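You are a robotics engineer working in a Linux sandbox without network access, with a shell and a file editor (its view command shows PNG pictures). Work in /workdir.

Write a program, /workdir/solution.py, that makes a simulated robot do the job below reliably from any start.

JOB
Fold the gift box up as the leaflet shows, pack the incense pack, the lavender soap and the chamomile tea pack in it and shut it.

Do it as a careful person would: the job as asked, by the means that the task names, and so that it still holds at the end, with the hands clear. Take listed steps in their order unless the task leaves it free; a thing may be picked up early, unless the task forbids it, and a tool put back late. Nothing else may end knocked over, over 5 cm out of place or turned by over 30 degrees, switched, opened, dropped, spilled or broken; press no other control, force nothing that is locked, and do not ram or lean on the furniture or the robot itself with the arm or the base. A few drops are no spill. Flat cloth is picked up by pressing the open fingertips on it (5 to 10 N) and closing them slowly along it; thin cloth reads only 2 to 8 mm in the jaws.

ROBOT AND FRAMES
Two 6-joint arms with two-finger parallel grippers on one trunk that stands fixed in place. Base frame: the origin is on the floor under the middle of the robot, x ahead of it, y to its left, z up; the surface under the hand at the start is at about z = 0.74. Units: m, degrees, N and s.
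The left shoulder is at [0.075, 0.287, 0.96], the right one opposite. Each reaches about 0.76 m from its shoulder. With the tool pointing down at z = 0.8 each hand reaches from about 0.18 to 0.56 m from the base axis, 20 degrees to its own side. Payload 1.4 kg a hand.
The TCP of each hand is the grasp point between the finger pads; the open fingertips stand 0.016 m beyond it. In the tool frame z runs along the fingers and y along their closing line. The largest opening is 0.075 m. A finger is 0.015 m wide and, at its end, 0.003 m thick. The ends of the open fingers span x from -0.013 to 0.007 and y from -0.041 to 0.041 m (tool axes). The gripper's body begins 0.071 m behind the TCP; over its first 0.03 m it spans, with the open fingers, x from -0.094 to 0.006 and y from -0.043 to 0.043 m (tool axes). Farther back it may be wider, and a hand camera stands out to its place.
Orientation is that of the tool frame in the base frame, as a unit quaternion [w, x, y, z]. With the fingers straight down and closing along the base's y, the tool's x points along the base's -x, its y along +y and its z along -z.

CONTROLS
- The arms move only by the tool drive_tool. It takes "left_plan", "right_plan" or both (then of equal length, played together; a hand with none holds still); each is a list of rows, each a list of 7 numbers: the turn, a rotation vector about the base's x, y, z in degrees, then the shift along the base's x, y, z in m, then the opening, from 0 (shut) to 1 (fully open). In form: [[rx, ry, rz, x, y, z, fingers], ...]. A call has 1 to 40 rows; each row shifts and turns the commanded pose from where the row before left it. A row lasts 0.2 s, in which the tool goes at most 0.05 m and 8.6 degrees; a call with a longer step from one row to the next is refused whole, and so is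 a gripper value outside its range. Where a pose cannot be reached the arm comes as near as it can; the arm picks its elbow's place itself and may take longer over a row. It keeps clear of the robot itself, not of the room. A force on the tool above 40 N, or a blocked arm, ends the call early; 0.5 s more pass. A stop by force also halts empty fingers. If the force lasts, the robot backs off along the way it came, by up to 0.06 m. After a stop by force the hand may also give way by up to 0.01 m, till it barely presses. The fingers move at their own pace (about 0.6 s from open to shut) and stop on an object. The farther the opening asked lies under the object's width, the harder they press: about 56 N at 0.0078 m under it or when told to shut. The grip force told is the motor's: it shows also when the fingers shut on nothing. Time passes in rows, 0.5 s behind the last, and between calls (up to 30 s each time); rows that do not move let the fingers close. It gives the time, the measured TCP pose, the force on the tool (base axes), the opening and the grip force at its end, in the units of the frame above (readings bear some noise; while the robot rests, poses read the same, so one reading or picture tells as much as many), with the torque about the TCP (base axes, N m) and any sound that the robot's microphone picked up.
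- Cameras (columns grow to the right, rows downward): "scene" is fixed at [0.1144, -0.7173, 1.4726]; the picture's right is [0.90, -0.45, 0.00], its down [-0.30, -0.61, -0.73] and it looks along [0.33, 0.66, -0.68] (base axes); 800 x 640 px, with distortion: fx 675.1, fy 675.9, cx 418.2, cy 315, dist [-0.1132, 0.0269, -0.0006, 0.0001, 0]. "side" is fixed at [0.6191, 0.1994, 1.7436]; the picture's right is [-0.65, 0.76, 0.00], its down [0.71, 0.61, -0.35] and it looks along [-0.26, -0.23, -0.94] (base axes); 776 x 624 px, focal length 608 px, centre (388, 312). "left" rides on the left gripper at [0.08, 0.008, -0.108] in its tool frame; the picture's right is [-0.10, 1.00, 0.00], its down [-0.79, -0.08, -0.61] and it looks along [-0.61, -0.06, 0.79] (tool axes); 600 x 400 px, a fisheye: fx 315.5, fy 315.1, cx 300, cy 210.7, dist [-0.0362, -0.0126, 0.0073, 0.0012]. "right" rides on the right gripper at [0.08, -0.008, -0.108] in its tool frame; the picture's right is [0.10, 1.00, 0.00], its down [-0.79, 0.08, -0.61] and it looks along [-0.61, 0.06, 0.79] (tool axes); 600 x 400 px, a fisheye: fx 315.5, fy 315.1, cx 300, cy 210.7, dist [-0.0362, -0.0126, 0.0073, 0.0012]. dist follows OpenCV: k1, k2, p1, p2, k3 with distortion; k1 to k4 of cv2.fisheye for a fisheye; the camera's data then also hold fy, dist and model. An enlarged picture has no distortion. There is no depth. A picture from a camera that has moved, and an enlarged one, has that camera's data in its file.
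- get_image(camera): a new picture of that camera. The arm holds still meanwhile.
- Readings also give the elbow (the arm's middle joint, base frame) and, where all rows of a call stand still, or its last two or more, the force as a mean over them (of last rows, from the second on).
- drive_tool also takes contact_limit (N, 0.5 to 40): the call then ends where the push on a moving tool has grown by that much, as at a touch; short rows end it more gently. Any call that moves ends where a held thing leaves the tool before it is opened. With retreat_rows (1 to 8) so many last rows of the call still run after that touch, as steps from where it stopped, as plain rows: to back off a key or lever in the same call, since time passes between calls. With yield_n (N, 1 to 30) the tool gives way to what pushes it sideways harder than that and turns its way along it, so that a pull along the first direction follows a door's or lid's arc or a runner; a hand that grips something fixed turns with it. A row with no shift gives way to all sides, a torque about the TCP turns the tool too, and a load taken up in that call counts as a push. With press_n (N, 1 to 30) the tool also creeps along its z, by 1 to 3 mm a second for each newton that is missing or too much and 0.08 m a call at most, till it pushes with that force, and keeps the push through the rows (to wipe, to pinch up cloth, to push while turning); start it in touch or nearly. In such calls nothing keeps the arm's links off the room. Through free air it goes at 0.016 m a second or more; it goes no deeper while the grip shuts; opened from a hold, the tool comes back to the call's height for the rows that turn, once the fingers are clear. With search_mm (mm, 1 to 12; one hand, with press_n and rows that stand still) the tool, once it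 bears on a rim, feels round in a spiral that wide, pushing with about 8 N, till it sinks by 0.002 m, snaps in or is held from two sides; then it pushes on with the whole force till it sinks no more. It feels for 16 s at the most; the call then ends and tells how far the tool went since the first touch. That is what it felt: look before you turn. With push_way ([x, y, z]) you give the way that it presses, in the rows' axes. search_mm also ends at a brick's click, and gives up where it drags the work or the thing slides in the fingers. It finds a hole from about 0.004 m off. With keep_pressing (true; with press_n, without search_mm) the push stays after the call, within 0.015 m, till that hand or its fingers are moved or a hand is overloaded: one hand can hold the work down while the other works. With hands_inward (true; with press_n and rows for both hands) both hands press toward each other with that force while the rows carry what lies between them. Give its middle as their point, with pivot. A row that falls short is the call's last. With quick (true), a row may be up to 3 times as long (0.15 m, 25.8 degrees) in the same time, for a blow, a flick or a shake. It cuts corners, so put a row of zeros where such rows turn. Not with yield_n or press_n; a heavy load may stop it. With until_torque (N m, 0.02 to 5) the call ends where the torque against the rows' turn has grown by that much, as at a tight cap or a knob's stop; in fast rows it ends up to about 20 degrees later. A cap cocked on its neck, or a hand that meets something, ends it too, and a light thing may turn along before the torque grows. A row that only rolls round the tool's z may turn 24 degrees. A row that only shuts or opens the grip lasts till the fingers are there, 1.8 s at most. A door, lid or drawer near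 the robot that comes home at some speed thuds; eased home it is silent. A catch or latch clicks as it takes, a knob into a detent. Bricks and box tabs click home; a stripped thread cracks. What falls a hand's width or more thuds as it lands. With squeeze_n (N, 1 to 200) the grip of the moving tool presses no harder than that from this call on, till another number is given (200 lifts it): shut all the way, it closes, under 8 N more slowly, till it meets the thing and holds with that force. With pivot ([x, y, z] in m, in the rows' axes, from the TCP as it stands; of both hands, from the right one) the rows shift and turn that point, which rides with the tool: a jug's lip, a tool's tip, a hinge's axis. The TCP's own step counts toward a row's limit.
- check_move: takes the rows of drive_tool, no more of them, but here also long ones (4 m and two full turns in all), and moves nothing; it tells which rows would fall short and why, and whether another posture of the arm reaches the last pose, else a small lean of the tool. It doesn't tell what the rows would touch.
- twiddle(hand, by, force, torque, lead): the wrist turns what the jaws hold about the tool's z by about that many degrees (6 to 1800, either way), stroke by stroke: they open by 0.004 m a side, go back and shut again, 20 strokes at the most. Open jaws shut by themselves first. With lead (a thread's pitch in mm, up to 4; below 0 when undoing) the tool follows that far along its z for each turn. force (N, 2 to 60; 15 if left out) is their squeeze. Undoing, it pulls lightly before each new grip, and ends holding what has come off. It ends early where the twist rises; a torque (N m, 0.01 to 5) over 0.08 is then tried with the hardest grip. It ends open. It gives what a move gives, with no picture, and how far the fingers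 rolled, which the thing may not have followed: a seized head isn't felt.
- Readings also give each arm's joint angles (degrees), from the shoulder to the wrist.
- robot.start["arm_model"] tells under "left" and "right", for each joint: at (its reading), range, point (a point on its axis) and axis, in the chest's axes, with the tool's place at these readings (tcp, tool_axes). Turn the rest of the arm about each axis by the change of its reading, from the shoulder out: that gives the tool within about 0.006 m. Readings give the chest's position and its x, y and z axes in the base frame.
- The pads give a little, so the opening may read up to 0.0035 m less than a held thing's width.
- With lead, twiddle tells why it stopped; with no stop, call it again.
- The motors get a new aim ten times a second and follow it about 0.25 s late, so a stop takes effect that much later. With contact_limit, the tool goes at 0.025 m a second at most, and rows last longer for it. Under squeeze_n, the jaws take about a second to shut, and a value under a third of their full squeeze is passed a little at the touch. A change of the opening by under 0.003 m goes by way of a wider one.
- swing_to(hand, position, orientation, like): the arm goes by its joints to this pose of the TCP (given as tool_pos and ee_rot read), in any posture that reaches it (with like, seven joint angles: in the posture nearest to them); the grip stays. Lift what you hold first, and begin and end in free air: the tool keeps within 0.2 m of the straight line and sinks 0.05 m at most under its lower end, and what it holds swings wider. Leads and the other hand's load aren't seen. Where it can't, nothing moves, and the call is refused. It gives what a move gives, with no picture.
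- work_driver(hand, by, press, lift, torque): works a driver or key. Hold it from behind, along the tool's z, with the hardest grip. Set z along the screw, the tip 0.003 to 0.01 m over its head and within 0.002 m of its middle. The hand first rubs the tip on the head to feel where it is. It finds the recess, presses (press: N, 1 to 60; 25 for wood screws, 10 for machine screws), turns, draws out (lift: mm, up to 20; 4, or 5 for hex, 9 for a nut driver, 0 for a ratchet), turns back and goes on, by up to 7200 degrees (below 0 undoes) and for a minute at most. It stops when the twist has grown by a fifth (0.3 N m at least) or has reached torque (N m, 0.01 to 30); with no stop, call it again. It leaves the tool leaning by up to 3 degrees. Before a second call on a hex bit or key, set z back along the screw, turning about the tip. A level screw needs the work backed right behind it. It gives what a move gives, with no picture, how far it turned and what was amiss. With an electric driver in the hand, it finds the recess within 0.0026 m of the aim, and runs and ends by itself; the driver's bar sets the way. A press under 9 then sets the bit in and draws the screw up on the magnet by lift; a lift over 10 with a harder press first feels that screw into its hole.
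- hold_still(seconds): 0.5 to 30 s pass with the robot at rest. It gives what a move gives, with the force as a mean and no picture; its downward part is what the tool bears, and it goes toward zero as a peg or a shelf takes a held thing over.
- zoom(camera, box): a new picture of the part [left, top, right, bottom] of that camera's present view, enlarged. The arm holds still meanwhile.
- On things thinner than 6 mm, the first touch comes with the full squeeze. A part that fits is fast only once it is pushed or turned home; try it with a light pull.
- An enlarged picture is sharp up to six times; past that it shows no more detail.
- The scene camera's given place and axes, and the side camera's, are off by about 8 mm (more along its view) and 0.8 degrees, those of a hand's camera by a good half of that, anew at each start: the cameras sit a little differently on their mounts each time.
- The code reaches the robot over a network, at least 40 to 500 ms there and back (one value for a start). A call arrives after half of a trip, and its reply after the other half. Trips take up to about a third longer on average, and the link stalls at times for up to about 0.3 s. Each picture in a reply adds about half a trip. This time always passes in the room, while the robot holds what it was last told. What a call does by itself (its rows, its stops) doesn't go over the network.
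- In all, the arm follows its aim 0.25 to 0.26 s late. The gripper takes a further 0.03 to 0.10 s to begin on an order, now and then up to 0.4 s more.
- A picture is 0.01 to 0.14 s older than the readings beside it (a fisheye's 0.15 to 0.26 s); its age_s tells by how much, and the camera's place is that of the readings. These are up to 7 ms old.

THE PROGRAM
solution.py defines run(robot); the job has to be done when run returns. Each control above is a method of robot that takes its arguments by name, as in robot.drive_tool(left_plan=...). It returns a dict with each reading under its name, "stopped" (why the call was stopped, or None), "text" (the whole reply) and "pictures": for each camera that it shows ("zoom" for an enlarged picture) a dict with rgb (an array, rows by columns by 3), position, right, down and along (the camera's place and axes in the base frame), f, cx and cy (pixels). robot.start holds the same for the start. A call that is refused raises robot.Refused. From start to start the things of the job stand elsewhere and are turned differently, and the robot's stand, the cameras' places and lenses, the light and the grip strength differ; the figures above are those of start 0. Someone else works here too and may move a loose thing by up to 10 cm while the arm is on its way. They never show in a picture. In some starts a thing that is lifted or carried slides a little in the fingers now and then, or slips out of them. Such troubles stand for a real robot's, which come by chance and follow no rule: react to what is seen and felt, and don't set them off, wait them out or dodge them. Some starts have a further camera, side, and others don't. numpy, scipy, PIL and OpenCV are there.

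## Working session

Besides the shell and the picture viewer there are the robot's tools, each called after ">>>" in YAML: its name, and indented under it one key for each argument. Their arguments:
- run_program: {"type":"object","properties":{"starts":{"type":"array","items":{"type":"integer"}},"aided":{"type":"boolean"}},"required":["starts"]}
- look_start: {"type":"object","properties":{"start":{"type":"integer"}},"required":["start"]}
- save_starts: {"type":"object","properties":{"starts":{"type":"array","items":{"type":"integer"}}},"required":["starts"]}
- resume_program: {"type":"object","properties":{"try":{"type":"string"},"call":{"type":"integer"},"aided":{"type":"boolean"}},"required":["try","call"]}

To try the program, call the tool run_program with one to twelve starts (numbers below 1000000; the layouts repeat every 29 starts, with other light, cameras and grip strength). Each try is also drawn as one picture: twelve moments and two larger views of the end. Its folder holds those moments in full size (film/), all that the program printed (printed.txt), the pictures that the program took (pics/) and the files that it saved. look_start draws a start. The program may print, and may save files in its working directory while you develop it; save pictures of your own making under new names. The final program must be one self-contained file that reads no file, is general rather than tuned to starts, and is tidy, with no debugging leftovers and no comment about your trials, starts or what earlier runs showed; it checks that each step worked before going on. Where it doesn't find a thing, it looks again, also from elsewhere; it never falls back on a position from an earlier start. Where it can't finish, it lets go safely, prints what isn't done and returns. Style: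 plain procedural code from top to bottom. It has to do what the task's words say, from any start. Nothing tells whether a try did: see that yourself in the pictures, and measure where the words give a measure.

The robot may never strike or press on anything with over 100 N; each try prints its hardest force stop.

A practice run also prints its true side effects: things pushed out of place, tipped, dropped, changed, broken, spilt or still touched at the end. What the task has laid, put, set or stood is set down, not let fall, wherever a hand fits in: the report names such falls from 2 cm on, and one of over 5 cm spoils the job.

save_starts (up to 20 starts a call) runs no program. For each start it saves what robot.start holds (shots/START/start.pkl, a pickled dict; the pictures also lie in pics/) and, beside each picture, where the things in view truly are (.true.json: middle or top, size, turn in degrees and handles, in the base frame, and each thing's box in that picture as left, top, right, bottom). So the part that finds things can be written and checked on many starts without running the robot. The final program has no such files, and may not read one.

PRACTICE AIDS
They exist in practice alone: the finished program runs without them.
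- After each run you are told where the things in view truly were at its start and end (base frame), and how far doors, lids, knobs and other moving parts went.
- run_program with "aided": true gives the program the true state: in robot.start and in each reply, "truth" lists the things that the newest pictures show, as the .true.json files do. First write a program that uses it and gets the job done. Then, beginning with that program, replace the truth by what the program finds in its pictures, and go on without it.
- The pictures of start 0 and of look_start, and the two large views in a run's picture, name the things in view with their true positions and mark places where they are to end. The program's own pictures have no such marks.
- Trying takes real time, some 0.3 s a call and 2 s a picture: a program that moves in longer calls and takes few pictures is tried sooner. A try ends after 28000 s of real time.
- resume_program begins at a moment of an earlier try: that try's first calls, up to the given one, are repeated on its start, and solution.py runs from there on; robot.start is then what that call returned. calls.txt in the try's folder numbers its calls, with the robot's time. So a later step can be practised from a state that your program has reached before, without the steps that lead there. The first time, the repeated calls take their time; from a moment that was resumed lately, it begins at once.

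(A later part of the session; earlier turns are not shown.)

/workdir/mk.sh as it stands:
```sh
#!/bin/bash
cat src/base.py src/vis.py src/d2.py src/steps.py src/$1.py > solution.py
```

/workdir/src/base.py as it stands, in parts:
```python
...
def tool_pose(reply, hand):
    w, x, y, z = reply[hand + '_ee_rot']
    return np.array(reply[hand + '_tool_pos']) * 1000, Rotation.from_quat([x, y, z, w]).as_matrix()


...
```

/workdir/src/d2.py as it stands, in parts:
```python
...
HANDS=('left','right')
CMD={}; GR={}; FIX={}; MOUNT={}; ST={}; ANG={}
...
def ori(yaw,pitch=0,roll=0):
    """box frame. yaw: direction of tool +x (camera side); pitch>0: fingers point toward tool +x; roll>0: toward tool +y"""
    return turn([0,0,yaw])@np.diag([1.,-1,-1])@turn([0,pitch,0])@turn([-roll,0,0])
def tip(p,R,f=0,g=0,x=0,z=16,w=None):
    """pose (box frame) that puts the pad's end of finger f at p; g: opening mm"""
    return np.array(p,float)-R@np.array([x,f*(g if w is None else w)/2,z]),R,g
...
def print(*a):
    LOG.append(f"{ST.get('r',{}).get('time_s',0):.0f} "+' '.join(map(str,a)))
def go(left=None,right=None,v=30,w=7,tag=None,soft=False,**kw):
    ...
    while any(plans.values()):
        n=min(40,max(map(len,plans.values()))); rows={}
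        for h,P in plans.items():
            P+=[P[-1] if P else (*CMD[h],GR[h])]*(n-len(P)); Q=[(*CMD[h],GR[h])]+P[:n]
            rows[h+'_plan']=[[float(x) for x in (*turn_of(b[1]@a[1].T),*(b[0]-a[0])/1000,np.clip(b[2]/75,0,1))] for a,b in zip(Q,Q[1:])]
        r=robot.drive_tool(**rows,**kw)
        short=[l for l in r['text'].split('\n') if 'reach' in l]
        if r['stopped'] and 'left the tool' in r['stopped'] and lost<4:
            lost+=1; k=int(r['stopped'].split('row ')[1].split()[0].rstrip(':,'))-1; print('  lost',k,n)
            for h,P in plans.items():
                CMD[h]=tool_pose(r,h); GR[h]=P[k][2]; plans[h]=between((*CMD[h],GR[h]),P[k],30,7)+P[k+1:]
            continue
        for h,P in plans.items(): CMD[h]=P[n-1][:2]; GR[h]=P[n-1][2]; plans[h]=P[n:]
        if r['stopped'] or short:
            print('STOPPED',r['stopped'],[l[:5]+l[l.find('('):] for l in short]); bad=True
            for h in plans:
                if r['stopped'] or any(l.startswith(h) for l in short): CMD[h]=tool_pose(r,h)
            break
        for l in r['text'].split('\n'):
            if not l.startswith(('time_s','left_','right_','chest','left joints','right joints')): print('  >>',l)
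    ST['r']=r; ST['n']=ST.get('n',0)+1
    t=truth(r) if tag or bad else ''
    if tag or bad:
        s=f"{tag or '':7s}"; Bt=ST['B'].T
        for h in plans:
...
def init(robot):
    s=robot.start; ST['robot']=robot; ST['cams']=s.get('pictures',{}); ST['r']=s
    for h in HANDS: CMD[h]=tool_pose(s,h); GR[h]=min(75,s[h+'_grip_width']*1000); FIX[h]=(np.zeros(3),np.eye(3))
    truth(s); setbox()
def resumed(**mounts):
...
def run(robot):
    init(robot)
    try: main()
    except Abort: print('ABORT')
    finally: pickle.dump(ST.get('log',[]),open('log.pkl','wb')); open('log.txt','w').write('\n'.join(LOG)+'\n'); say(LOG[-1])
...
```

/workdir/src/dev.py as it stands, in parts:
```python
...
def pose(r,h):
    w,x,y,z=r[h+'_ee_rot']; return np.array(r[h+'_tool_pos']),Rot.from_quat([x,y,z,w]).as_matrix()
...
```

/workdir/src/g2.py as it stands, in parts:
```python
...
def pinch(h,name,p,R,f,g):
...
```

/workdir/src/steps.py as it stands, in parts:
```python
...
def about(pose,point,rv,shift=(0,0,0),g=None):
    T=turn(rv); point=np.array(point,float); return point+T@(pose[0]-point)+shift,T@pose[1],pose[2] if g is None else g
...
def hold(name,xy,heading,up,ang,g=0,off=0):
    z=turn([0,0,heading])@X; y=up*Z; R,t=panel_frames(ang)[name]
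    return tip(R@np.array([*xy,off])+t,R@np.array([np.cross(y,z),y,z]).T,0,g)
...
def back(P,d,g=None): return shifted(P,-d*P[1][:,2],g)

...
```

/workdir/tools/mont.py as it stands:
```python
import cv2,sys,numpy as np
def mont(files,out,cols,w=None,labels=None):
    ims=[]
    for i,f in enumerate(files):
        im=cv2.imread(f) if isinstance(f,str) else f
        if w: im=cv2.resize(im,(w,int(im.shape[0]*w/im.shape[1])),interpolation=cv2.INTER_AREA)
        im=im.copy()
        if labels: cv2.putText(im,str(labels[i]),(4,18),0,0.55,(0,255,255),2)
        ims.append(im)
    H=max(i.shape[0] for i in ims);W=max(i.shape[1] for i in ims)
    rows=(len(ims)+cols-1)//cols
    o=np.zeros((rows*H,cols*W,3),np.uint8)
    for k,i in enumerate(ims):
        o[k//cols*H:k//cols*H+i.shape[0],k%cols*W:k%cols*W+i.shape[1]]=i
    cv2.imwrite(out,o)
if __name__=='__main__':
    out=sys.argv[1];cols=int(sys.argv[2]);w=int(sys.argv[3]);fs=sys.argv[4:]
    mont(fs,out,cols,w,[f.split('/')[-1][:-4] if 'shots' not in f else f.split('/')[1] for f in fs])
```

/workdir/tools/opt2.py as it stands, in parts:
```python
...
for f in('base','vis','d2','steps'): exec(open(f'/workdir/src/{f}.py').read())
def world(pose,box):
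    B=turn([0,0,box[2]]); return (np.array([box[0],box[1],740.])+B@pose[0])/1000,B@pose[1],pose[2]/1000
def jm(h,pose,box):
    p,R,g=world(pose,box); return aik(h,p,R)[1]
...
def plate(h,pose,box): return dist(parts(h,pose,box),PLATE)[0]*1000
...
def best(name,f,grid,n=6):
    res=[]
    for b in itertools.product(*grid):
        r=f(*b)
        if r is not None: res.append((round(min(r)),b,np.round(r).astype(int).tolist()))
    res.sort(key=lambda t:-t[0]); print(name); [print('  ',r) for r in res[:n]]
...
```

>>> run_program:
  starts: [5]
  aided: true

```text
start 5: the program ran to its end; ended at 172 s after 83 calls; force stops 0; side effects: gift box lid is still touched; gift box right front ear is still touched; picture: runs/048_start5/film.png
truly, at the start (base frame, m): gift box middle [0.361, -0.039, 0.741], turned 6.0 degrees; incense pack middle [0.547, -0.284, 0.75], turned -116.0 degrees; gift box inside top [0.361, -0.037, 0.743], turned 6.0 degrees; lavender soap middle [0.608, 0.24, 0.75], turned -173.0 degrees; chamomile tea pack middle [0.499, 0.307, 0.75], turned -33.0 degrees; gift box wall top middle [0.374, -0.172, 0.741], turned to -0.0 degrees (shut 90.0, open 0.0); gift box front wall middle [0.371, -0.144, 0.741], turned to -0.0 degrees (shut 90.0, open 0.0); gift box inner wall middle [0.377, -0.198, 0.741], turned to 0.0 degrees (shut 90.0, open 0.0); gift box left front ear middle [0.257, -0.157, 0.741], turned to -0.0 degrees (shut 90.0, open 0.0); gift box right front ear middle [0.487, -0.135, 0.741], turned to -0.0 degrees (shut 90.0, open 0.0); gift box left side middle [0.246, -0.051, 0.741], turned to 0.0 degrees (shut 90.0, open 0.0); gift box right side middle [0.476, -0.028, 0.741], turned to 0.0 degrees (shut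 90.0, open 0.0); gift box back wall middle [0.35, 0.066, 0.741], turned to -0.0 degrees (shut 90.0, open 0.0); gift box left back ear middle [0.236, 0.054, 0.741], turned to 0.0 degrees (shut 90.0, open 0.0); gift box right back ear middle [0.465, 0.077, 0.741], turned to 0.0 degrees (shut 90.0, open 0.0); gift box lid flap middle [0.331, 0.262, 0.741], turned to 0.0 degrees (shut 90.0, open 0.0)
truly, at the end (base frame, m): gift box middle [0.377, -0.101, 0.742], turned 12.0 degrees; incense pack middle [0.547, -0.284, 0.75], turned -116.0 degrees; gift box inside top [0.376, -0.099, 0.743], turned 12.0 degrees; lavender soap middle [0.608, 0.24, 0.75], turned -173.0 degrees; chamomile tea pack middle [0.499, 0.307, 0.75], turned -33.0 degrees; gift box right front ear middle [0.501, -0.183, 0.763], turned to -12.1 degrees (shut 90.0, open 0.0); gift box lid flap middle [0.311, 0.194, 0.742], turned to 0.1 degrees (shut 90.0, open 0.0); gift box lid middle [0.332, 0.101, 0.741], turned to 0.3 degrees (shut 90.0, open 0.0); gift box right lid wing middle [0.435, 0.126, 0.742], turned to 1.1 degrees (shut 90.0, open 0.0); gift box right side middle [0.472, -0.08, 0.765], turned to 76.4 degrees (shut 90.0, open 0.0); gift box wall top middle [0.406, -0.231, 0.742], turned to -0.0 degrees (shut 90.0, open 0.0); gift box front wall middle [0.4, -0.204, 0.742], turned to 0.6 degrees (shut 90.0, open 0.0); gift box inner wall middle [0.411, -0.257, 0.742], turned to 0.3 degrees (shut 90.0, open 0.0); gift box back wall middle [0.354, 0.002, 0.742], turned to -0.4 degrees (shut 90.0, open 0.0); gift box left lid wing middle [0.229, 0.081, 0.742], turned to 0.8 degrees (shut 90.0, open 0.0); gift box right back ear middle [0.455, 0.024, 0.764], turned to -12.8 degrees (shut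 90.0, open 0.0)
truly, parts that move: gift box wall top turns from 90 (shut) to 0 (open) degrees: -0 at the start, -0.3 to -0 on the way, -0 at the end; gift box front wall turns from 90 (shut) to 0 (open) degrees: -0 at the start, -0.4 to 1 on the way, 0.6 at the end; gift box inner wall turns from 90 (shut) to 0 (open) degrees: 0 at the start, 0 to 0.3 on the way, 0.3 at the end; gift box left front ear turns from 90 (shut) to 0 (open) degrees: -0 at the start, -27.7 to 1 on the way, -12.9 at the end; gift box right front ear turns from 90 (shut) to 0 (open) degrees: -0 at the start, -27.4 to 0.7 on the way, -12.1 at the end; gift box left side turns from 90 (shut) to 0 (open) degrees: 0 at the start, 0 to 147.6 on the way, 87.8 at the end; gift box right side turns from 90 (shut) to 0 (open) degrees: 0 at the start, 0 to 147.5 on the way, 76.4 at the end; gift box back wall turns from 90 (shut) to 0 (open) degrees: -0 at the start, -1.2 to 1.5 on the way, -0.4 at the end
172 ABORT
```

```bash
cd /workdir; tools/L | tail -45
```

```text
4 mount left [  78.5    6.6 -109.3] 0.46
4  see l 129/129 rms0.26 d[1. 0. 1.] t[ 0. -2. -1.]
4 mount right [  77.2   -5.6 -105.1] 0.52
4  see r 155/156 rms0.29 d[ 1. -2.  3.] t[ 2. -2.  5.]
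17 dragged box [351, -88, 741] y11 t0 
26 dragged box [347, -97, 741] y13 t0 
42 down    r e[ 2 -0 8] a0 F[-1 0 2] T[-3 -8 -2] w43.2 g0 tip[ 115 -141  1] | box [347, -97, 741] y13 t0 
44 pinch   r e[ 3 -0 8] a1 F[-0 -0 3] T[-3 5 0] w33.2 g57 tip[ 116 -140  1] | box [350, -97, 741] y13 t0 
48 roll    r e[5 1 9] a3 F[ 1 -0 3] T[ 25 21 -12] w33.2 g57 tip[ 114 -139  19] | box [347, -100, 741] y17 t0 side+52.9
51  see l 73/84 rms0.42 d[  3. -11.  -1.] t[-0. -0. -3.] side+49.3(53) side-0.1(0)
55   lost 1 4
58 pinch   l e[-5 0 3] a2 F[-1 1 0] T[-21 25 -2] w1.8 g57 tip[104 42 28] | box [350, -101, 742] y17 t0 side+65.5 rear-0.8
60 mine    l e[-5 0 3] a2 F[-1 2 1] T[-22 24 -6] w1.8 g57 tip[104 42 28] | box [350, -101, 742] y17 t0 
64 off     r e[11 -3 15] a4 F[ 2 2 -2] T[ 1 -6 -2] w60.2 g0 tip[ -48 -232 125] | box [350, -101, 742] y17 t0 
64  see l 37/43 rms0.39 d[ 4. -1. -2.] t[-0. -0.  0.] side+68.3(66)
64 r 25
72 to150   l e[ 5 -13 16] a4 F[-1 1 6] T[ 4 81 -17] w2.9 g57 tip[74 29 22] | box [369, -112, 746] y15 t3 side+143.7 ear-0.8 ear+-12.2 rear+-12.3
82 wait box [370, -110, 745] y15 t2 side+147.5 ear+-27.4 rear+-27.8 back0.8
90 rel     l e[ 2 2 -5] a1 F[ 0 1 -2] T[ 1 -5 -2] w40.0 g0 tip[94 44 72] | box [367, -104, 742] y4 t0 side+87.8 ear+-12.6 rear+-12.9 front1.0 back-0.1
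90  see l 57/64 rms0.32 d[-3.  4.  0.] t[ 1.  1. -1.] side+84.3(88) side-0.5(0)
106 down    r e[14 0 23] a4 F[-2 -2 9] T[ 6 -20 -6] w42.5 g0 tip[-114 -141  -0] | box [367, -104, 742] y4 t0 side-1.2
108 pinch   r e[17 0 22] a5 F[ 0 -2 8] T[6 3 4] w32.7 g57 tip[-110 -141  -1] | box [367, -103, 742] y4 t0 
111 roll    r e[18 1 15] a5 F[-2 1 1] T[ 3 -23  6] w32.7 g57 tip[-112 -140  25] | box [369, -103, 747] y3 t3 side-46.3 ear--2.3 front-0.1 wing-0.8
114  see l 67/100 rms0.49 d[-11.   3.  -1.] t[-0. -0.  5.] side+84.3(88) side-50.7(46)
118   lost 1 4
121 pinch   l e[ 3 2 -0] a1 F[-0 1 1] T[ -9 -23 -2] w2.4 g57 tip[-110  43  22] | box [359, -101, 742] y3 t0 side-74.6 ear--0.5 front0.8
124 mine    l e[ 3 2 -1] a1 F[-1 -0 1] T[ -4 -20 -2] w2.4 g57 tip[-110  43  21] | box [359, -100, 742] y4 t1 back-0.8
128 off     r e[14 -1 17] a4 F[-0 -0 -2] T[ 1 -1 2] w60.1 g0 tip[ -45 -230 127] | box [359, -100, 742] y4 t0 
128  see l 44/51 rms0.36 d[-1. -1. -0.] t[-0.  0. -1.] side-74.7(75)
128 r 20
135 to150   l e[ 4 -6 14] a2 F[-5 3 9] T[ 37 -116  8] w2.8 g57 tip[-69 36 19] | box [360, -96, 743] y16 t1 side-145.0 ear--13.8 rear--14.3 front-0.4 back0.7
146 wait box [359, -96, 744] y15 t1 side-147.6 ear--27.7 rear--27.8
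153 rel     l e[-3 1 -5] a1 F[-1 -1 -1] T[-1 -2 1] w40.0 g0 tip[-94 44 72] | box [373, -99, 742] y12 t0 side-87.8 ear--12.9 rear--13.1 back-0.2
153  see l 83/95 rms0.27 d[ 2. -4.  1.] t[ 0.  0. -1.] side+84.5(88) side-84.0(88)
160 hold    l e[ 0 -2 7] a1 F[-1 1 6] T[7 2 1] w0.1 g44 tip[ 55 238  3] | box [373, -100, 742] y12 t0 wing+1.1
167  see r 88/90 rms0.25 d[ 2. 11. -0.] t[0. 1. 1.] side+84.5(88) side-83.8(88) ear+-12.9(-13)
172 ear+    r e[15 -5 21] a4 F[ 0 -1 1] T[-0 -1 -3] w0.0 g43 tip[ 116 -120  50] | box [377, -101, 742] y12 t0 side+76.4 front0.6
172 ABORT
```

```bash
cd /workdir
python3 - <<'E'
s=open('/workdir/src/d2.py').read()
s=s.replace("""print('  lost',k,n)
""","""print('  lost',k,n,r['stopped'][:70])
            for h in HANDS: CMD[h]=tool_pose(r,h)
""")
s=s.replace("""            for h in plans:
                if r['stopped'] or any""","""            for h in HANDS:
                if r['stopped'] or any""")
open('/workdir/src/d2.py','w').write(s)
E
./mk.sh g8
```

```text
(no output)
```

>>> run_program:
  starts: [5]
  aided: true

```text
start 5: the program ran to its end; ended at 352 s after 145 calls; force stops 0; side effects: none; picture: runs/049_start5/film.png
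truly, at the start (base frame, m): gift box middle [0.361, -0.039, 0.741], turned 6.0 degrees; incense pack middle [0.547, -0.284, 0.75], turned -116.0 degrees; gift box inside top [0.361, -0.037, 0.743], turned 6.0 degrees; lavender soap middle [0.608, 0.24, 0.75], turned -173.0 degrees; chamomile tea pack middle [0.499, 0.307, 0.75], turned -33.0 degrees; gift box wall top middle [0.374, -0.172, 0.741], turned to -0.0 degrees (shut 90.0, open 0.0); gift box front wall middle [0.371, -0.144, 0.741], turned to -0.0 degrees (shut 90.0, open 0.0); gift box inner wall middle [0.377, -0.198, 0.741], turned to 0.0 degrees (shut 90.0, open 0.0); gift box left front ear middle [0.257, -0.157, 0.741], turned to -0.0 degrees (shut 90.0, open 0.0); gift box right front ear middle [0.487, -0.135, 0.741], turned to -0.0 degrees (shut 90.0, open 0.0); gift box left side middle [0.246, -0.051, 0.741], turned to 0.0 degrees (shut 90.0, open 0.0); gift box right side middle [0.476, -0.028, 0.741], turned to 0.0 degrees (shut 90.0, open 0.0); gift box back wall middle [0.35, 0.066, 0.741], turned to -0.0 degrees (shut 90.0, open 0.0); gift box left back ear middle [0.236, 0.054, 0.741], turned to 0.0 degrees (shut 90.0, open 0.0); gift box right back ear middle [0.465, 0.077, 0.741], turned to 0.0 degrees (shut 90.0, open 0.0); gift box lid flap middle [0.331, 0.262, 0.741], turned to 0.0 degrees (shut 90.0, open 0.0)
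truly, at the end (base frame, m): gift box middle [0.369, -0.101, 0.741], turned 11.0 degrees; incense pack middle [0.547, -0.284, 0.75], turned -116.0 degrees; gift box inside top [0.369, -0.1, 0.743], turned 11.0 degrees; lavender soap middle [0.608, 0.24, 0.75], turned -173.0 degrees; chamomile tea pack middle [0.499, 0.307, 0.75], turned -33.0 degrees; gift box inner wall middle [0.386, -0.192, 0.802], turned to 45.2 degrees (shut 90.0, open 0.0); gift box wall top middle [0.39, -0.21, 0.783], turned to 42.3 degrees (shut 90.0, open 0.0); gift box front wall middle [0.387, -0.196, 0.761], turned to 52.1 degrees (shut 90.0, open 0.0); gift box left front ear middle [0.322, -0.193, 0.767], turned to 84.8 degrees (shut 90.0, open 0.0); gift box right front ear middle [0.446, -0.169, 0.766], turned to 86.1 degrees (shut 90.0, open 0.0); gift box right side middle [0.46, -0.085, 0.766], turned to 88.4 degrees (shut 90.0, open 0.0); gift box left side middle [0.278, -0.119, 0.766], turned to 86.7 degrees (shut 90.0, open 0.0); gift box right back ear middle [0.419, -0.008, 0.766], turned to 80.8 degrees (shut 90.0, open 0.0); gift box left back ear middle [0.289, -0.032, 0.767], turned to 80.6 degrees (shut 90.0, open 0.0); gift box back wall middle [0.35, 0.002, 0.742], turned to 0.0 degrees (shut 90.0, open 0.0); gift box lid middle [0.331, 0.101, 0.742], turned to -0.1 degrees (shut 90.0, open 0.0)
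truly, parts that move: gift box wall top turns from 90 (shut) to 0 (open) degrees: -0 at the start, -0.2 to 80.3 on the way, 42.3 at the end; gift box front wall turns from 90 (shut) to 0 (open) degrees: -0 at the start, -2.3 to 92.3 on the way, 52.1 at the end; gift box inner wall turns from 90 (shut) to 0 (open) degrees: 0 at the start, 0 to 86.7 on the way, 45.2 at the end; gift box left front ear turns from 90 (shut) to 0 (open) degrees: -0 at the start, -21.6 to 137.4 on the way, 84.8 at the end; gift box right front ear turns from 90 (shut) to 0 (open) degrees: -0 at the start, -28.4 to 136.2 on the way, 86.1 at the end; gift box left side turns from 90 (shut) to 0 (open) degrees: 0 at the start, 0 to 145.5 on the way, 86.7 at the end; gift box right side turns from 90 (shut) to 0 (open) degrees: 0 at the start, 0 to 148.4 on the way, 88.4 at the end; gift box back wall turns from 90 (shut) to 0 (open) degrees: -0 at the start, -3.4 to 2.1 on the way, 0 at the end
351 open    r e[-2 0 -4] a1 F[-0 -0 -1] T[ 4 2 -2] w39.8 g0 tip[ -2 -78 76] | box [369, -101, 741] y11 t0 side-86.7 ear-84.8 ear+86.1 front52.1 top42.3 inner45.2
```

```bash
cd /workdir; tools/L | grep -E "lost|off "; tools/L hold
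```

```text
65   lost 1 4 stopped in row 2 (right hand): the held thing left the tool; the comma
74 off     r e[-2 -0 -2] a1 F[-0 1 -3] T[ 1 -4 -5] w60.0 g0 tip[ -62 -230 108] | box [349, -101, 741] y17 t0 
137 off     r e[-0 0 -2] a1 F[-0 -0 1] T[-7 2 -5] w59.9 g0 tip[ -60 -230 108] | box [370, -104, 743] y3 t1 ear--1.1
170 hold    l e[ 5 -2 7] a1 F[-3 2 6] T[2 8 3] w0.2 g43 tip[ 60 238  3] | box [378, -99, 742] y11 t0 wing+0.9
177  see r 78/87 rms0.45 d[-2.  5. -1.] t[-1.  0.  1.] side+86.2(88) side-84.5(86) ear+-12.6(-13)
181 ear+    r e[-0 1 1] a0 F[-0 0 1] T[-6 -1 0] w2.0 g57 tip[ 101 -114  30] | box [380, -100, 742] y12 t0 side+89.2 back-0.8
187 turned  r e[ 3 -0 -1] a1 F[ 2 -0 -1] T[ 9 -5 16] w2.0 g57 tip[ 71 -50 28] | box [377, -100, 742] y11 t0 ear+136.2 back0.0
196 wait box [377, -100, 742] y11 t0 
200 rel     r e[-3 2 -5] a0 F[ 1 1 -2] T[-1 -2 -1] w24.1 g0 tip[ 52 -80 65] | box [376, -100, 742] y11 t0 side+88.4 ear+80.6
204  see r 68/71 rms0.42 d[ 2. -4.  1.] t[-1. -0.  1.] side+86.7(88) side-85.1(86) ear--9.4(-9)
208 ear-    r e[ 2 0 -0] a1 F[0 1 1] T[-4 -7 -3] w1.8 g57 tip[ -95 -107  29] | box [371, -102, 742] y9 t0 side-89.6 ear-6.4
214 turned  r e[-1 4 4] a1 F[1 2 5] T[-31 13 -12] w1.8 g57 tip[-73 -52 33] | box [372, -102, 743] y10 t1 ear-137.3 front1.5 back-3.4 lid1.1 flap0.9
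223 wait box [372, -102, 743] y10 t1 
227 rel     r e[-2 1 -4] a0 F[ 1 -0 -2] T[ 2 -7 -1] w23.8 g0 tip[-65 -80 66] | box [372, -102, 742] y10 t0 side-86.8 ear-81.4 back-0.7
233  see r 90/97 rms0.34 d[-6. -4. -5.] t[-0.  4.  1.] side+86.7(88) side-86.1(87) rear--8.6(-9)
237 rear-   r e[ 0 2 -2] a1 F[0 0 0] T[ 6 7 -3] w2.2 g57 tip[-97 110 27] | box [372, -102, 742] y10 t0 side-88.2 lid0.4
243 turned  r e[ 1 1 -6] a1 F[-0 0 1] T[-2 -9 -2] w2.2 g57 tip[-71 56 23] | box [371, -102, 742] y9 t0 rear-137.1
252 wait box [371, -102, 742] y9 t0 
256 rel     r e[-1 -1 -4] a1 F[-1 -1 -2] T[ 2 -4 -4] w24.2 g0 tip[-64 79 66] | box [374, -103, 742] y10 t0 side-87.0 rear-81.2
262 hold    r e[0 1 4] a1 F[-1 -0 5] T[-7 4 -3] w0.0 g43 tip[  1 -149  0] | box [374, -103, 742] y10 t0 front0.2
269  see l 66/71 rms0.31 d[-1. 15. -0.] t[0. 0. 1.] side+86.4(88) side-86.1(87) rear+-12.7(-13)
273 rear+   l e[ 2 2 -3] a1 F[ 2 -2 1] T[4 2 2] w1.9 g57 tip[103 117 26] | box [376, -102, 742] y9 t0 side+90.6 rear+-12.1
280 turned  l e[-1 -2 -2] a2 F[-2 0 -1] T[ 3 3 -4] w1.9 g57 tip[66 48 27] | box [378, -100, 742] y9 t1 side+88.6 rear+137.5 front-2.2 inner1.1 back0.5
288 wait box [378, -100, 742] y9 t1 
292 rel     l e[ 1 0 -4] a1 F[ 4 -7 -2] T[-10  2 -1] w24.1 g0 tip[55 82 66] | box [379, -100, 742] y9 t0 rear+81.4 front-0.3 inner0.1
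298 see failed 14
303 side    r e[-1 1 -3] a0 F[ 1 -1 0] T[-3 4 -3] w2.0 g57 tip[ 91 -41 21] | box [376, -100, 742] y8 t0 side+90.2
307 tilt    r e[-8 1 4] a3 F[-1 -0 3] T[-22 52  8] w2.3 g57 tip[ 84 -78 47] | box [381, -138, 808] y10 t54 side-84.2 side+92.0 ear-83.2 ear+88.6 front53.4 top1.4 inner1.4
313 wait box [381, -138, 807] y10 t54 
319 rel     r e[-0 0 -6] a1 F[ 3 0 -2] T[ 2 -5 3] w40.1 g0 tip[ 92 -42 64] | box [376, -103, 742] y9 t0 side+88.6 ear-80.6 ear+81.5 front25.8 back-0.0
323  see r 20/27 rms0.41 d[ 8. -0. -0.] t[-3. -1. -1.] front17.7(26)
328 hold    l e[ 8 -12 23] a2 F[-2 4 7] T[11 1 0] w0.1 g44 tip[8 3 4] | box [382, -112, 741] y9 t0 
330 under   r e[-1 -2 -4] a1 F[ 0 -3 -0] T[ 9 2 -2] w0.0 g44 tip[ -1 -168  8] | box [382, -112, 741] y9 t0 side+87.7 front30.1
333 50      r e[ 0 -2 -6] a1 F[ 1 -2 -2] T[ 7 -3 1] w0.0 g43 tip[  0 -142  49] | box [382, -112, 741] y9 t0 side-83.2 side+85.1 ear-82.0 ear+83.5 front51.5 top4.8 inner4.
335 80      r e[ 1 -7 -6] a2 F[-5 0 0] T[ 8 -6 0] w9.9 g0 tip[  1 -122  64] | box [382, -112, 741] y9 t0 side-81.8 side+83.8 ear-86.1 ear+86.7 front72.7
337 112     r e[ 1 -13 -5] a3 F[ 0 -4 -2] T[ 6 -7 2] w34.5 g0 tip[  3 -104  66] | box [382, -112, 741] y9 t0 ear-92.4 ear+93.2 front90.8 top10.4 inner7.8
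338 140     r e[ 3 -15 -3] a4 F[ 1 -5 2] T[-10  3  4] w50.3 g0 tip[ 5 -87 60] | box [382, -112, 741] y9 t0 ear-105.7 ear+111.8 front92.3 top40.5 inner11.9
340 173     r e[ 5 -11  3] a3 F[ 1 -4 3] T[-3 5 2] w50.4 g0 tip[ 7 -75 52] | box [382, -112, 741] y9 t0 ear-104.4 ear+109.2 top57.7
341 205     r e[ 5 -6 14] a2 F[-2 -4 10] T[-4 9 3] w50.9 g3 tip[ 7 -73 46] | box [382, -112, 741] y9 t0 top58.7 inner17.3
343 230     r e[ 6 0 17] a2 F[-3 -4 10] T[16 3 7] w48.5 g2 tip[ 8 -74 39] | box [382, -112, 741] y9 t0 side-83.5 ear+104.2 top55.0 inner35.1
349 shut    r e[12 3 12] a3 F[-0 -3 7] T[52 6 2] w12.2 g52 tip[ 13 -75 29] | box [380, -95, 741] y11 t0 side-88.6 side+88.7 ear-89.5 ear+89.5 front88.7 top80.3 inner86.7
351 open    r e[-2 0 -4] a1 F[-0 -0 -1] T[ 4 2 -2] w39.8 g0 tip[ -2 -78 76] | box [369, -101, 741] y11 t0 side-86.7 ear-84.8 ear+86.1 front52.1 top42.3 inner45.2
```

```bash
cd /workdir
ls runs/049_start5/pics/*.png | tail -6; python3 tools/mont.py v/a.jpg 3 560 $(ls runs/049_start5/pics/*.png | tail -5)
```

```text
runs/049_start5/pics/144_left.png
runs/049_start5/pics/154_right.png
runs/049_start5/pics/159_zoom.png
runs/049_start5/pics/163_right.png
runs/049_start5/pics/176_zoom.png
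runs/049_start5/pics/180_zoom.png
```

View /workdir/v/a.jpg

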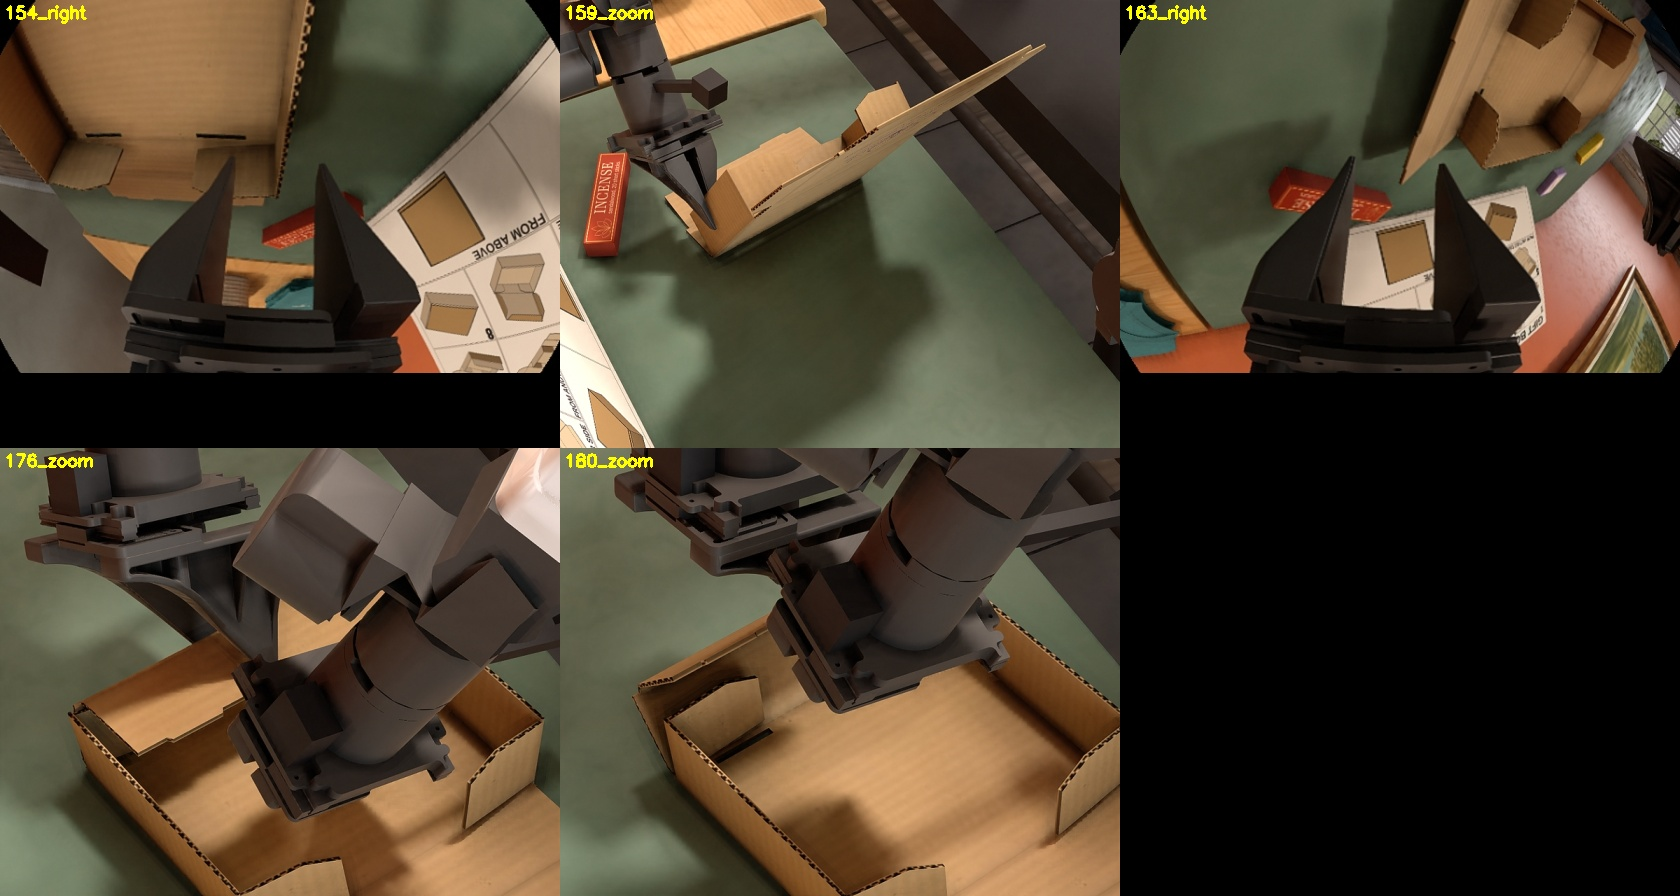

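```bash
cd /workdir; cat > w/s3.py <<'E'
exec(open('/workdir/tools/opt2.py').read())
for s in(1,-1):
  n='wing'+'+-'[s<0]
  def f(cx,cy,yaw,b,tilt,up):
    box=(cx,cy,yaw); P=[hold(n,(s*111,243),-90-s*tilt,up,{'back':b,n:a},g) for a,g in((0,40),(50,3),(100,3),(142,3))]; P.append(back(P[0],45))
    m=[jm('left',p,box) for p in P]
    if min(m)<0: return
    return m+[min(plate('left',p,box) for p in P)+10]
  best(n,f,[(370,),(-105,),(0,12),(25,40,55,70,90),(0,15,30,45),(1,-1)],12)
def f(cx,cy,yaw,b0,b1,tilt,up):
    box=(cx,cy,yaw); P=[hold('flap',(0,302),-90+tilt,up,{'back':b,'flap':a},g) for b,a,g in((b0,0,40),((b0+b1)/2,75,3),(b1,148,3))]; P.append(back(P[0],45))
    m=[jm('left',p,box) for p in P]
    if min(m)<0: return
    return m+[min(plate('left',p,box) for p in P)+10]
best('flap',f,[(370,),(-105,),(0,12),(45,),(0,10,20,30),(-25,0,25),(1,-1)],10)
def f(cx,cy,yaw,t,pitch,lean):
    box=(cx,cy,yaw); p=about(tip([0,-78.3,15],ori(180,pitch),0,10),[0,81.5,0],[-t,0,0]); return jm('right',p,box),t-40
best('tilt',f,[(370,),(-105,),(0,12),(50,60,70,80),(-25,-10,5),(0,)],8)
E
python3 w/s3.py
```

```text
(no output)
```

```bash
cd /workdir; sed -i 's/^def world/print=say\ndef world/' tools/opt2.py; python3 w/s3.py
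```

```text
wing+
   (23, (370, -105, 12, 40, 15, -1), [35, 40, 60, 27, 23, 70])
   (22, (370, -105, 12, 55, 0, -1), [50, 48, 54, 22, 41, 70])
   (21, (370, -105, 12, 70, 0, -1), [29, 26, 31, 28, 21, 70])
   (20, (370, -105, 12, 25, 15, -1), [23, 34, 45, 21, 20, 70])
   (17, (370, -105, 12, 40, 0, -1), [41, 43, 46, 17, 40, 70])
   (15, (370, -105, 12, 25, 0, -1), [25, 27, 28, 15, 23, 70])
   (13, (370, -105, 12, 55, 15, -1), [24, 21, 40, 30, 13, 70])
   (6, (370, -105, 0, 55, 0, -1), [31, 32, 40, 6, 22, 70])
wing-
   (23, (370, -105, 12, 70, 15, 1), [24, 36, 23, 24, 27, 39])
   (14, (370, -105, 12, 70, 0, 1), [15, 47, 43, 44, 14, 48])
   (12, (370, -105, 12, 55, 15, 1), [19, 45, 46, 45, 22, 12])
   (9, (370, -105, 12, 55, 0, 1), [12, 36, 45, 46, 9, 24])
   (6, (370, -105, 12, 90, 0, 1), [18, 13, 6, 9, 11, 65])
   (2, (370, -105, 0, 70, 15, 1), [2, 39, 22, 17, 3, 45])
   (2, (370, -105, 0, 90, 0, 1), [2, 17, 10, 9, 2, 70])
   (1, (370, -105, 12, 70, 30, 1), [33, 23, 1, 3, 39, 17])
   (-6, (370, -105, 0, 55, 30, 1), [7, 48, 25, 12, 11, -6])
   (-12, (370, -105, 12, 55, 30, 1), [21, 48, 28, 25, 23, -12])
   (-34, (370, -105, 12, 55, 45, 1), [26, 33, 10, 4, 30, -34])
   (-54, (370, -105, 12, 40, 45, 1), [9, 43, 34, 21, 13, -54])
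flap
   (24, (370, -105, 0, 45, 0, 25, -1), [38, 53, 24, 39, 62])
   (8, (370, -105, 12, 45, 0, 25, -1), [21, 48, 8, 22, 36])
   (2, (370, -105, 0, 45, 10, 25, -1), [38, 53, 2, 39, 62])
tilt
   (10, (370, -105, 12, 50, -25, 0), [24, 10])
   (6, (370, -105, 0, 50, -25, 0), [6, 10])
   (2, (370, -105, 12, 60, -25, 0), [2, 20])
   (1, (370, -105, 12, 50, -10, 0), [1, 10])
   (-14, (370, -105, 0, 50, -10, 0), [-14, 10])
   (-19, (370, -105, 0, 60, -25, 0), [-19, 20])
   (-23, (370, -105, 12, 60, -10, 0), [-23, 20])
   (-24, (370, -105, 12, 50, 5, 0), [-24, 10])
```

```bash
cd /workdir; cat > w/s3.py <<'E'
exec(open('/workdir/tools/opt2.py').read())
def wing(box,b,s):
  n='wing'+'+-'[s<0]; res=[]
  for tilt in(0,15,25):
    P=[hold(n,(s*111,243),-90-s*tilt,-s,{'back':b,n:a},g) for a,g in((0,40),(50,3),(100,3),(142,3))]; P.append(back(P[0],45))
    m=min(jm('left',p,box) for p in P)
    if m>5: m=min(m,min(plate('left',P[k],box) for k in(0,1,4))+5)
    res.append((m,tilt))
  return max(res)
def f(cx,cy,yaw,b):
    a=wing((cx,cy,yaw),b,1); c=wing((cx,cy,yaw),b,-1); return a[0],c[0],100+a[1],100+c[1]
for b in(40,50): best('wings',f,[(370,400),(-170,-120,-70),(10,20,30),(b,)],6)
for h in HANDS:
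  def f(cx,cy,yaw,b0,b1,tilt,up):
    box=(cx,cy,yaw); P=[hold('flap',(0,302),-90+tilt,up,{'back':b,'flap':a},g) for b,a,g in((b0,0,40),((b0+b1)/2,75,3),(b1,148,3))]; P.append(back(P[0],45))
    m=[jm(h,p,box) for p in P]
    if min(m)<0: return
    return m+[min(plate(h,p,box) for p in P)+10]
  best('flap '+h,f,[(370,400),(-220,-170,-120),(0,10,20),(50,),(0,20),(-25,0,25),(1,-1)],6)
for h in HANDS:
  def f(cx,cy,yaw,s,cam,l0,t):
    box=(cx,cy,yaw); P=[about(tip([s*92,45,24],ori(cam,l0*(1 if cam==90 else -1)),0,3),[0,81.5,0],[-a,0,0]) for a in(0,t/2,t)]; m=[jm(h,p,box) for p in P]
    if min(m)<0: return
    return m+[min(plate(h,p,box) for p in P)+10]
  best('tilt '+h,f,[(370,400),(-170,-105),(0,12,24),(1,-1),(90,270),(20,),(85,)],6)
def f(cx,cy,yaw,t,pitch):
    box=(cx,cy,yaw); return [jm('left',about(tip([0,-78.3,15],ori(180,pitch),0,10),[0,81.5,0],[-a,0,0]),box) for a in(0,t/2,t)]
best('tilt front L',f,[(370,400),(-170,-105),(0,12,24),(85,),(-25,-10,5)],6)
E
python3 w/s3.py
```

```text
wings
   (5, (400, -170, 10, 40), [24, 5, 100, 115])
   (4, (400, -120, 20, 40), [36, 4, 115, 115])
   (3, (370, -170, 10, 40), [30, 3, 115, 115])
   (2, (370, -70, 20, 40), [26, 2, 115, 125])
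   (2, (370, -70, 30, 40), [24, 2, 125, 100])
   (2, (400, -70, 30, 40), [28, 2, 125, 100])
wings
   (11, (370, -170, 10, 50), [27, 11, 100, 100])
   (10, (400, -170, 20, 50), [39, 10, 100, 100])
   (10, (400, -120, 20, 50), [32, 10, 100, 100])
   (10, (400, -70, 20, 50), [24, 10, 100, 100])
   (6, (400, -170, 10, 50), [25, 6, 100, 100])
   (5, (400, -70, 10, 50), [9, 5, 100, 125])
flap left
   (20, (370, -120, 0, 50, 0, 25, -1), [42, 55, 20, 43, 63])
   (20, (400, -120, 0, 50, 0, 25, -1), [49, 55, 20, 49, 70])
   (7, (370, -120, 10, 50, 0, 25, -1), [31, 49, 7, 32, 42])
   (6, (370, -120, 20, 50, 0, 25, 1), [18, 21, 6, 20, 15])
   (5, (400, -120, 10, 50, 0, 25, -1), [36, 50, 5, 36, 60])
   (4, (370, -170, 0, 50, 0, 25, -1), [45, 50, 4, 45, 65])
flap right
tilt left
tilt right
   (3, (400, -170, 24, -1, 270, 20, 85), [29, 45, 3, 19])
   (-11, (370, -170, 24, -1, 270, 20, 85), [32, 46, 3, -11])
tilt front L
   (-17, (370, -105, 0, 85, -25), [-17, 57, 2])
   (-31, (400, -105, 0, 85, -25), [-31, 59, 7])
   (-36, (370, -105, 12, 85, -25), [-36, 47, -7])
   (-51, (400, -105, 12, 85, -25), [-51, 50, -2])
   (-52, (370, -105, 0, 85, -10), [-52, 63, 14])
   (-54, (370, -105, 24, 85, -25), [-54, 37, -12])
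```

```bash
cd /workdir; cat > w/s3.py <<'E'
exec(open('/workdir/tools/opt2.py').read())
h='left'
for b1 in(0,15):
  def f(cx,cy,yaw,b0,b1,tilt,up):
    box=(cx,cy,yaw); P=[hold('flap',(0,302),-90+tilt,up,{'back':b,'flap':a},g) for b,a,g in((b0,0,40),((b0+b1)/2,75,3),(b1,148,3))]; P.append(back(P[0],45))
    m=[jm(h,p,box) for p in P]
    if min(m)<0: return
    return m+[min(plate(h,p,box) for p in P)+10]
  best('flap '+h,f,[(340,370,400),(-120,-70,-20),(-20,-10,0,10),(50,),(b1,),(0,15,25,35),(1,-1)],8)
for tilt,up in((25,-1),(35,-1),(25,1),(-25,1)):
  for b,a in((50,0),(0,148)):
    p=hold('flap',(0,302),-90+tilt,up,{'back':b,'flap':a},3); w=world(p,(370,-105,5)); print(tilt,up,aik(h,w[0],w[1])[0].round(),p[1][:,0].round(2),p[1][:,2].round(2))
E
python3 w/s3.py
```

```text
flap left
   (36, (400, -20, -20, 50, 0, 35, -1), [43, 58, 36, 41, 70])
   (34, (340, -20, 0, 50, 0, 15, -1), [48, 50, 34, 37, 58])
   (34, (370, -20, -20, 50, 0, 35, -1), [43, 51, 34, 41, 70])
   (33, (370, -20, 0, 50, 0, 15, -1), [48, 51, 33, 38, 70])
   (32, (340, -70, -10, 50, 0, 15, -1), [48, 49, 32, 37, 70])
   (32, (340, -70, 0, 50, 0, 25, -1), [36, 46, 32, 39, 44])
   (32, (340, -20, -20, 50, 0, 35, -1), [43, 44, 32, 40, 70])
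   (32, (400, -70, -20, 50, 0, 35, -1), [47, 62, 32, 44, 70])
flap left
   (23, (400, -20, -20, 50, 15, 35, -1), [43, 59, 23, 41, 70])
   (21, (370, -20, -20, 50, 15, 35, -1), [43, 52, 21, 41, 70])
   (19, (340, -20, -20, 50, 15, 35, -1), [43, 46, 19, 40, 57])
   (19, (400, -70, -20, 50, 15, 35, -1), [47, 65, 19, 44, 70])
   (18, (370, -20, -10, 50, 15, 15, -1), [39, 44, 18, 27, 70])
   (18, (400, -20, 0, 50, 15, 25, -1), [50, 54, 18, 48, 70])
   (17, (340, -70, -20, 50, 15, 15, -1), [35, 43, 17, 24, 70])
   (17, (340, -70, -10, 50, 15, 25, -1), [50, 55, 17, 48, 66])
25 -1 [ 16.  -9. 139.   9.  67.  39.] [-0.9 -0.3 -0.3] [ 0.4 -0.6 -0.7]
25 -1 [ 49.  64.  82.  71. 143.  59.] [-0.9  0.4 -0.2] [ 0.4  0.8 -0.5]
35 -1 [ 20. -16. 148.  -3.  76.  44.] [-0.8 -0.4 -0.4] [ 0.6 -0.5 -0.6]
35 -1 [ 52.  59.  94.  59. 149.  55.] [-0.8  0.5 -0.3] [ 0.6  0.7 -0.4]
25 1 [  31.  -21.  156.    0.   77. -130.] [0.9 0.3 0.3] [ 0.4 -0.6 -0.7]
25 1 [  57.   59.  103.   63.  138. -112.] [ 0.9 -0.4  0.2] [ 0.4  0.8 -0.5]
-25 1 [ 11.  20. 104.  76.  47. 179.] [ 0.9 -0.3 -0.3] [-0.4 -0.6 -0.7]
-25 1 [  41.   83.   46.  112.  103. -112.] [ 0.9  0.4 -0.2] [-0.4  0.8 -0.5]
```

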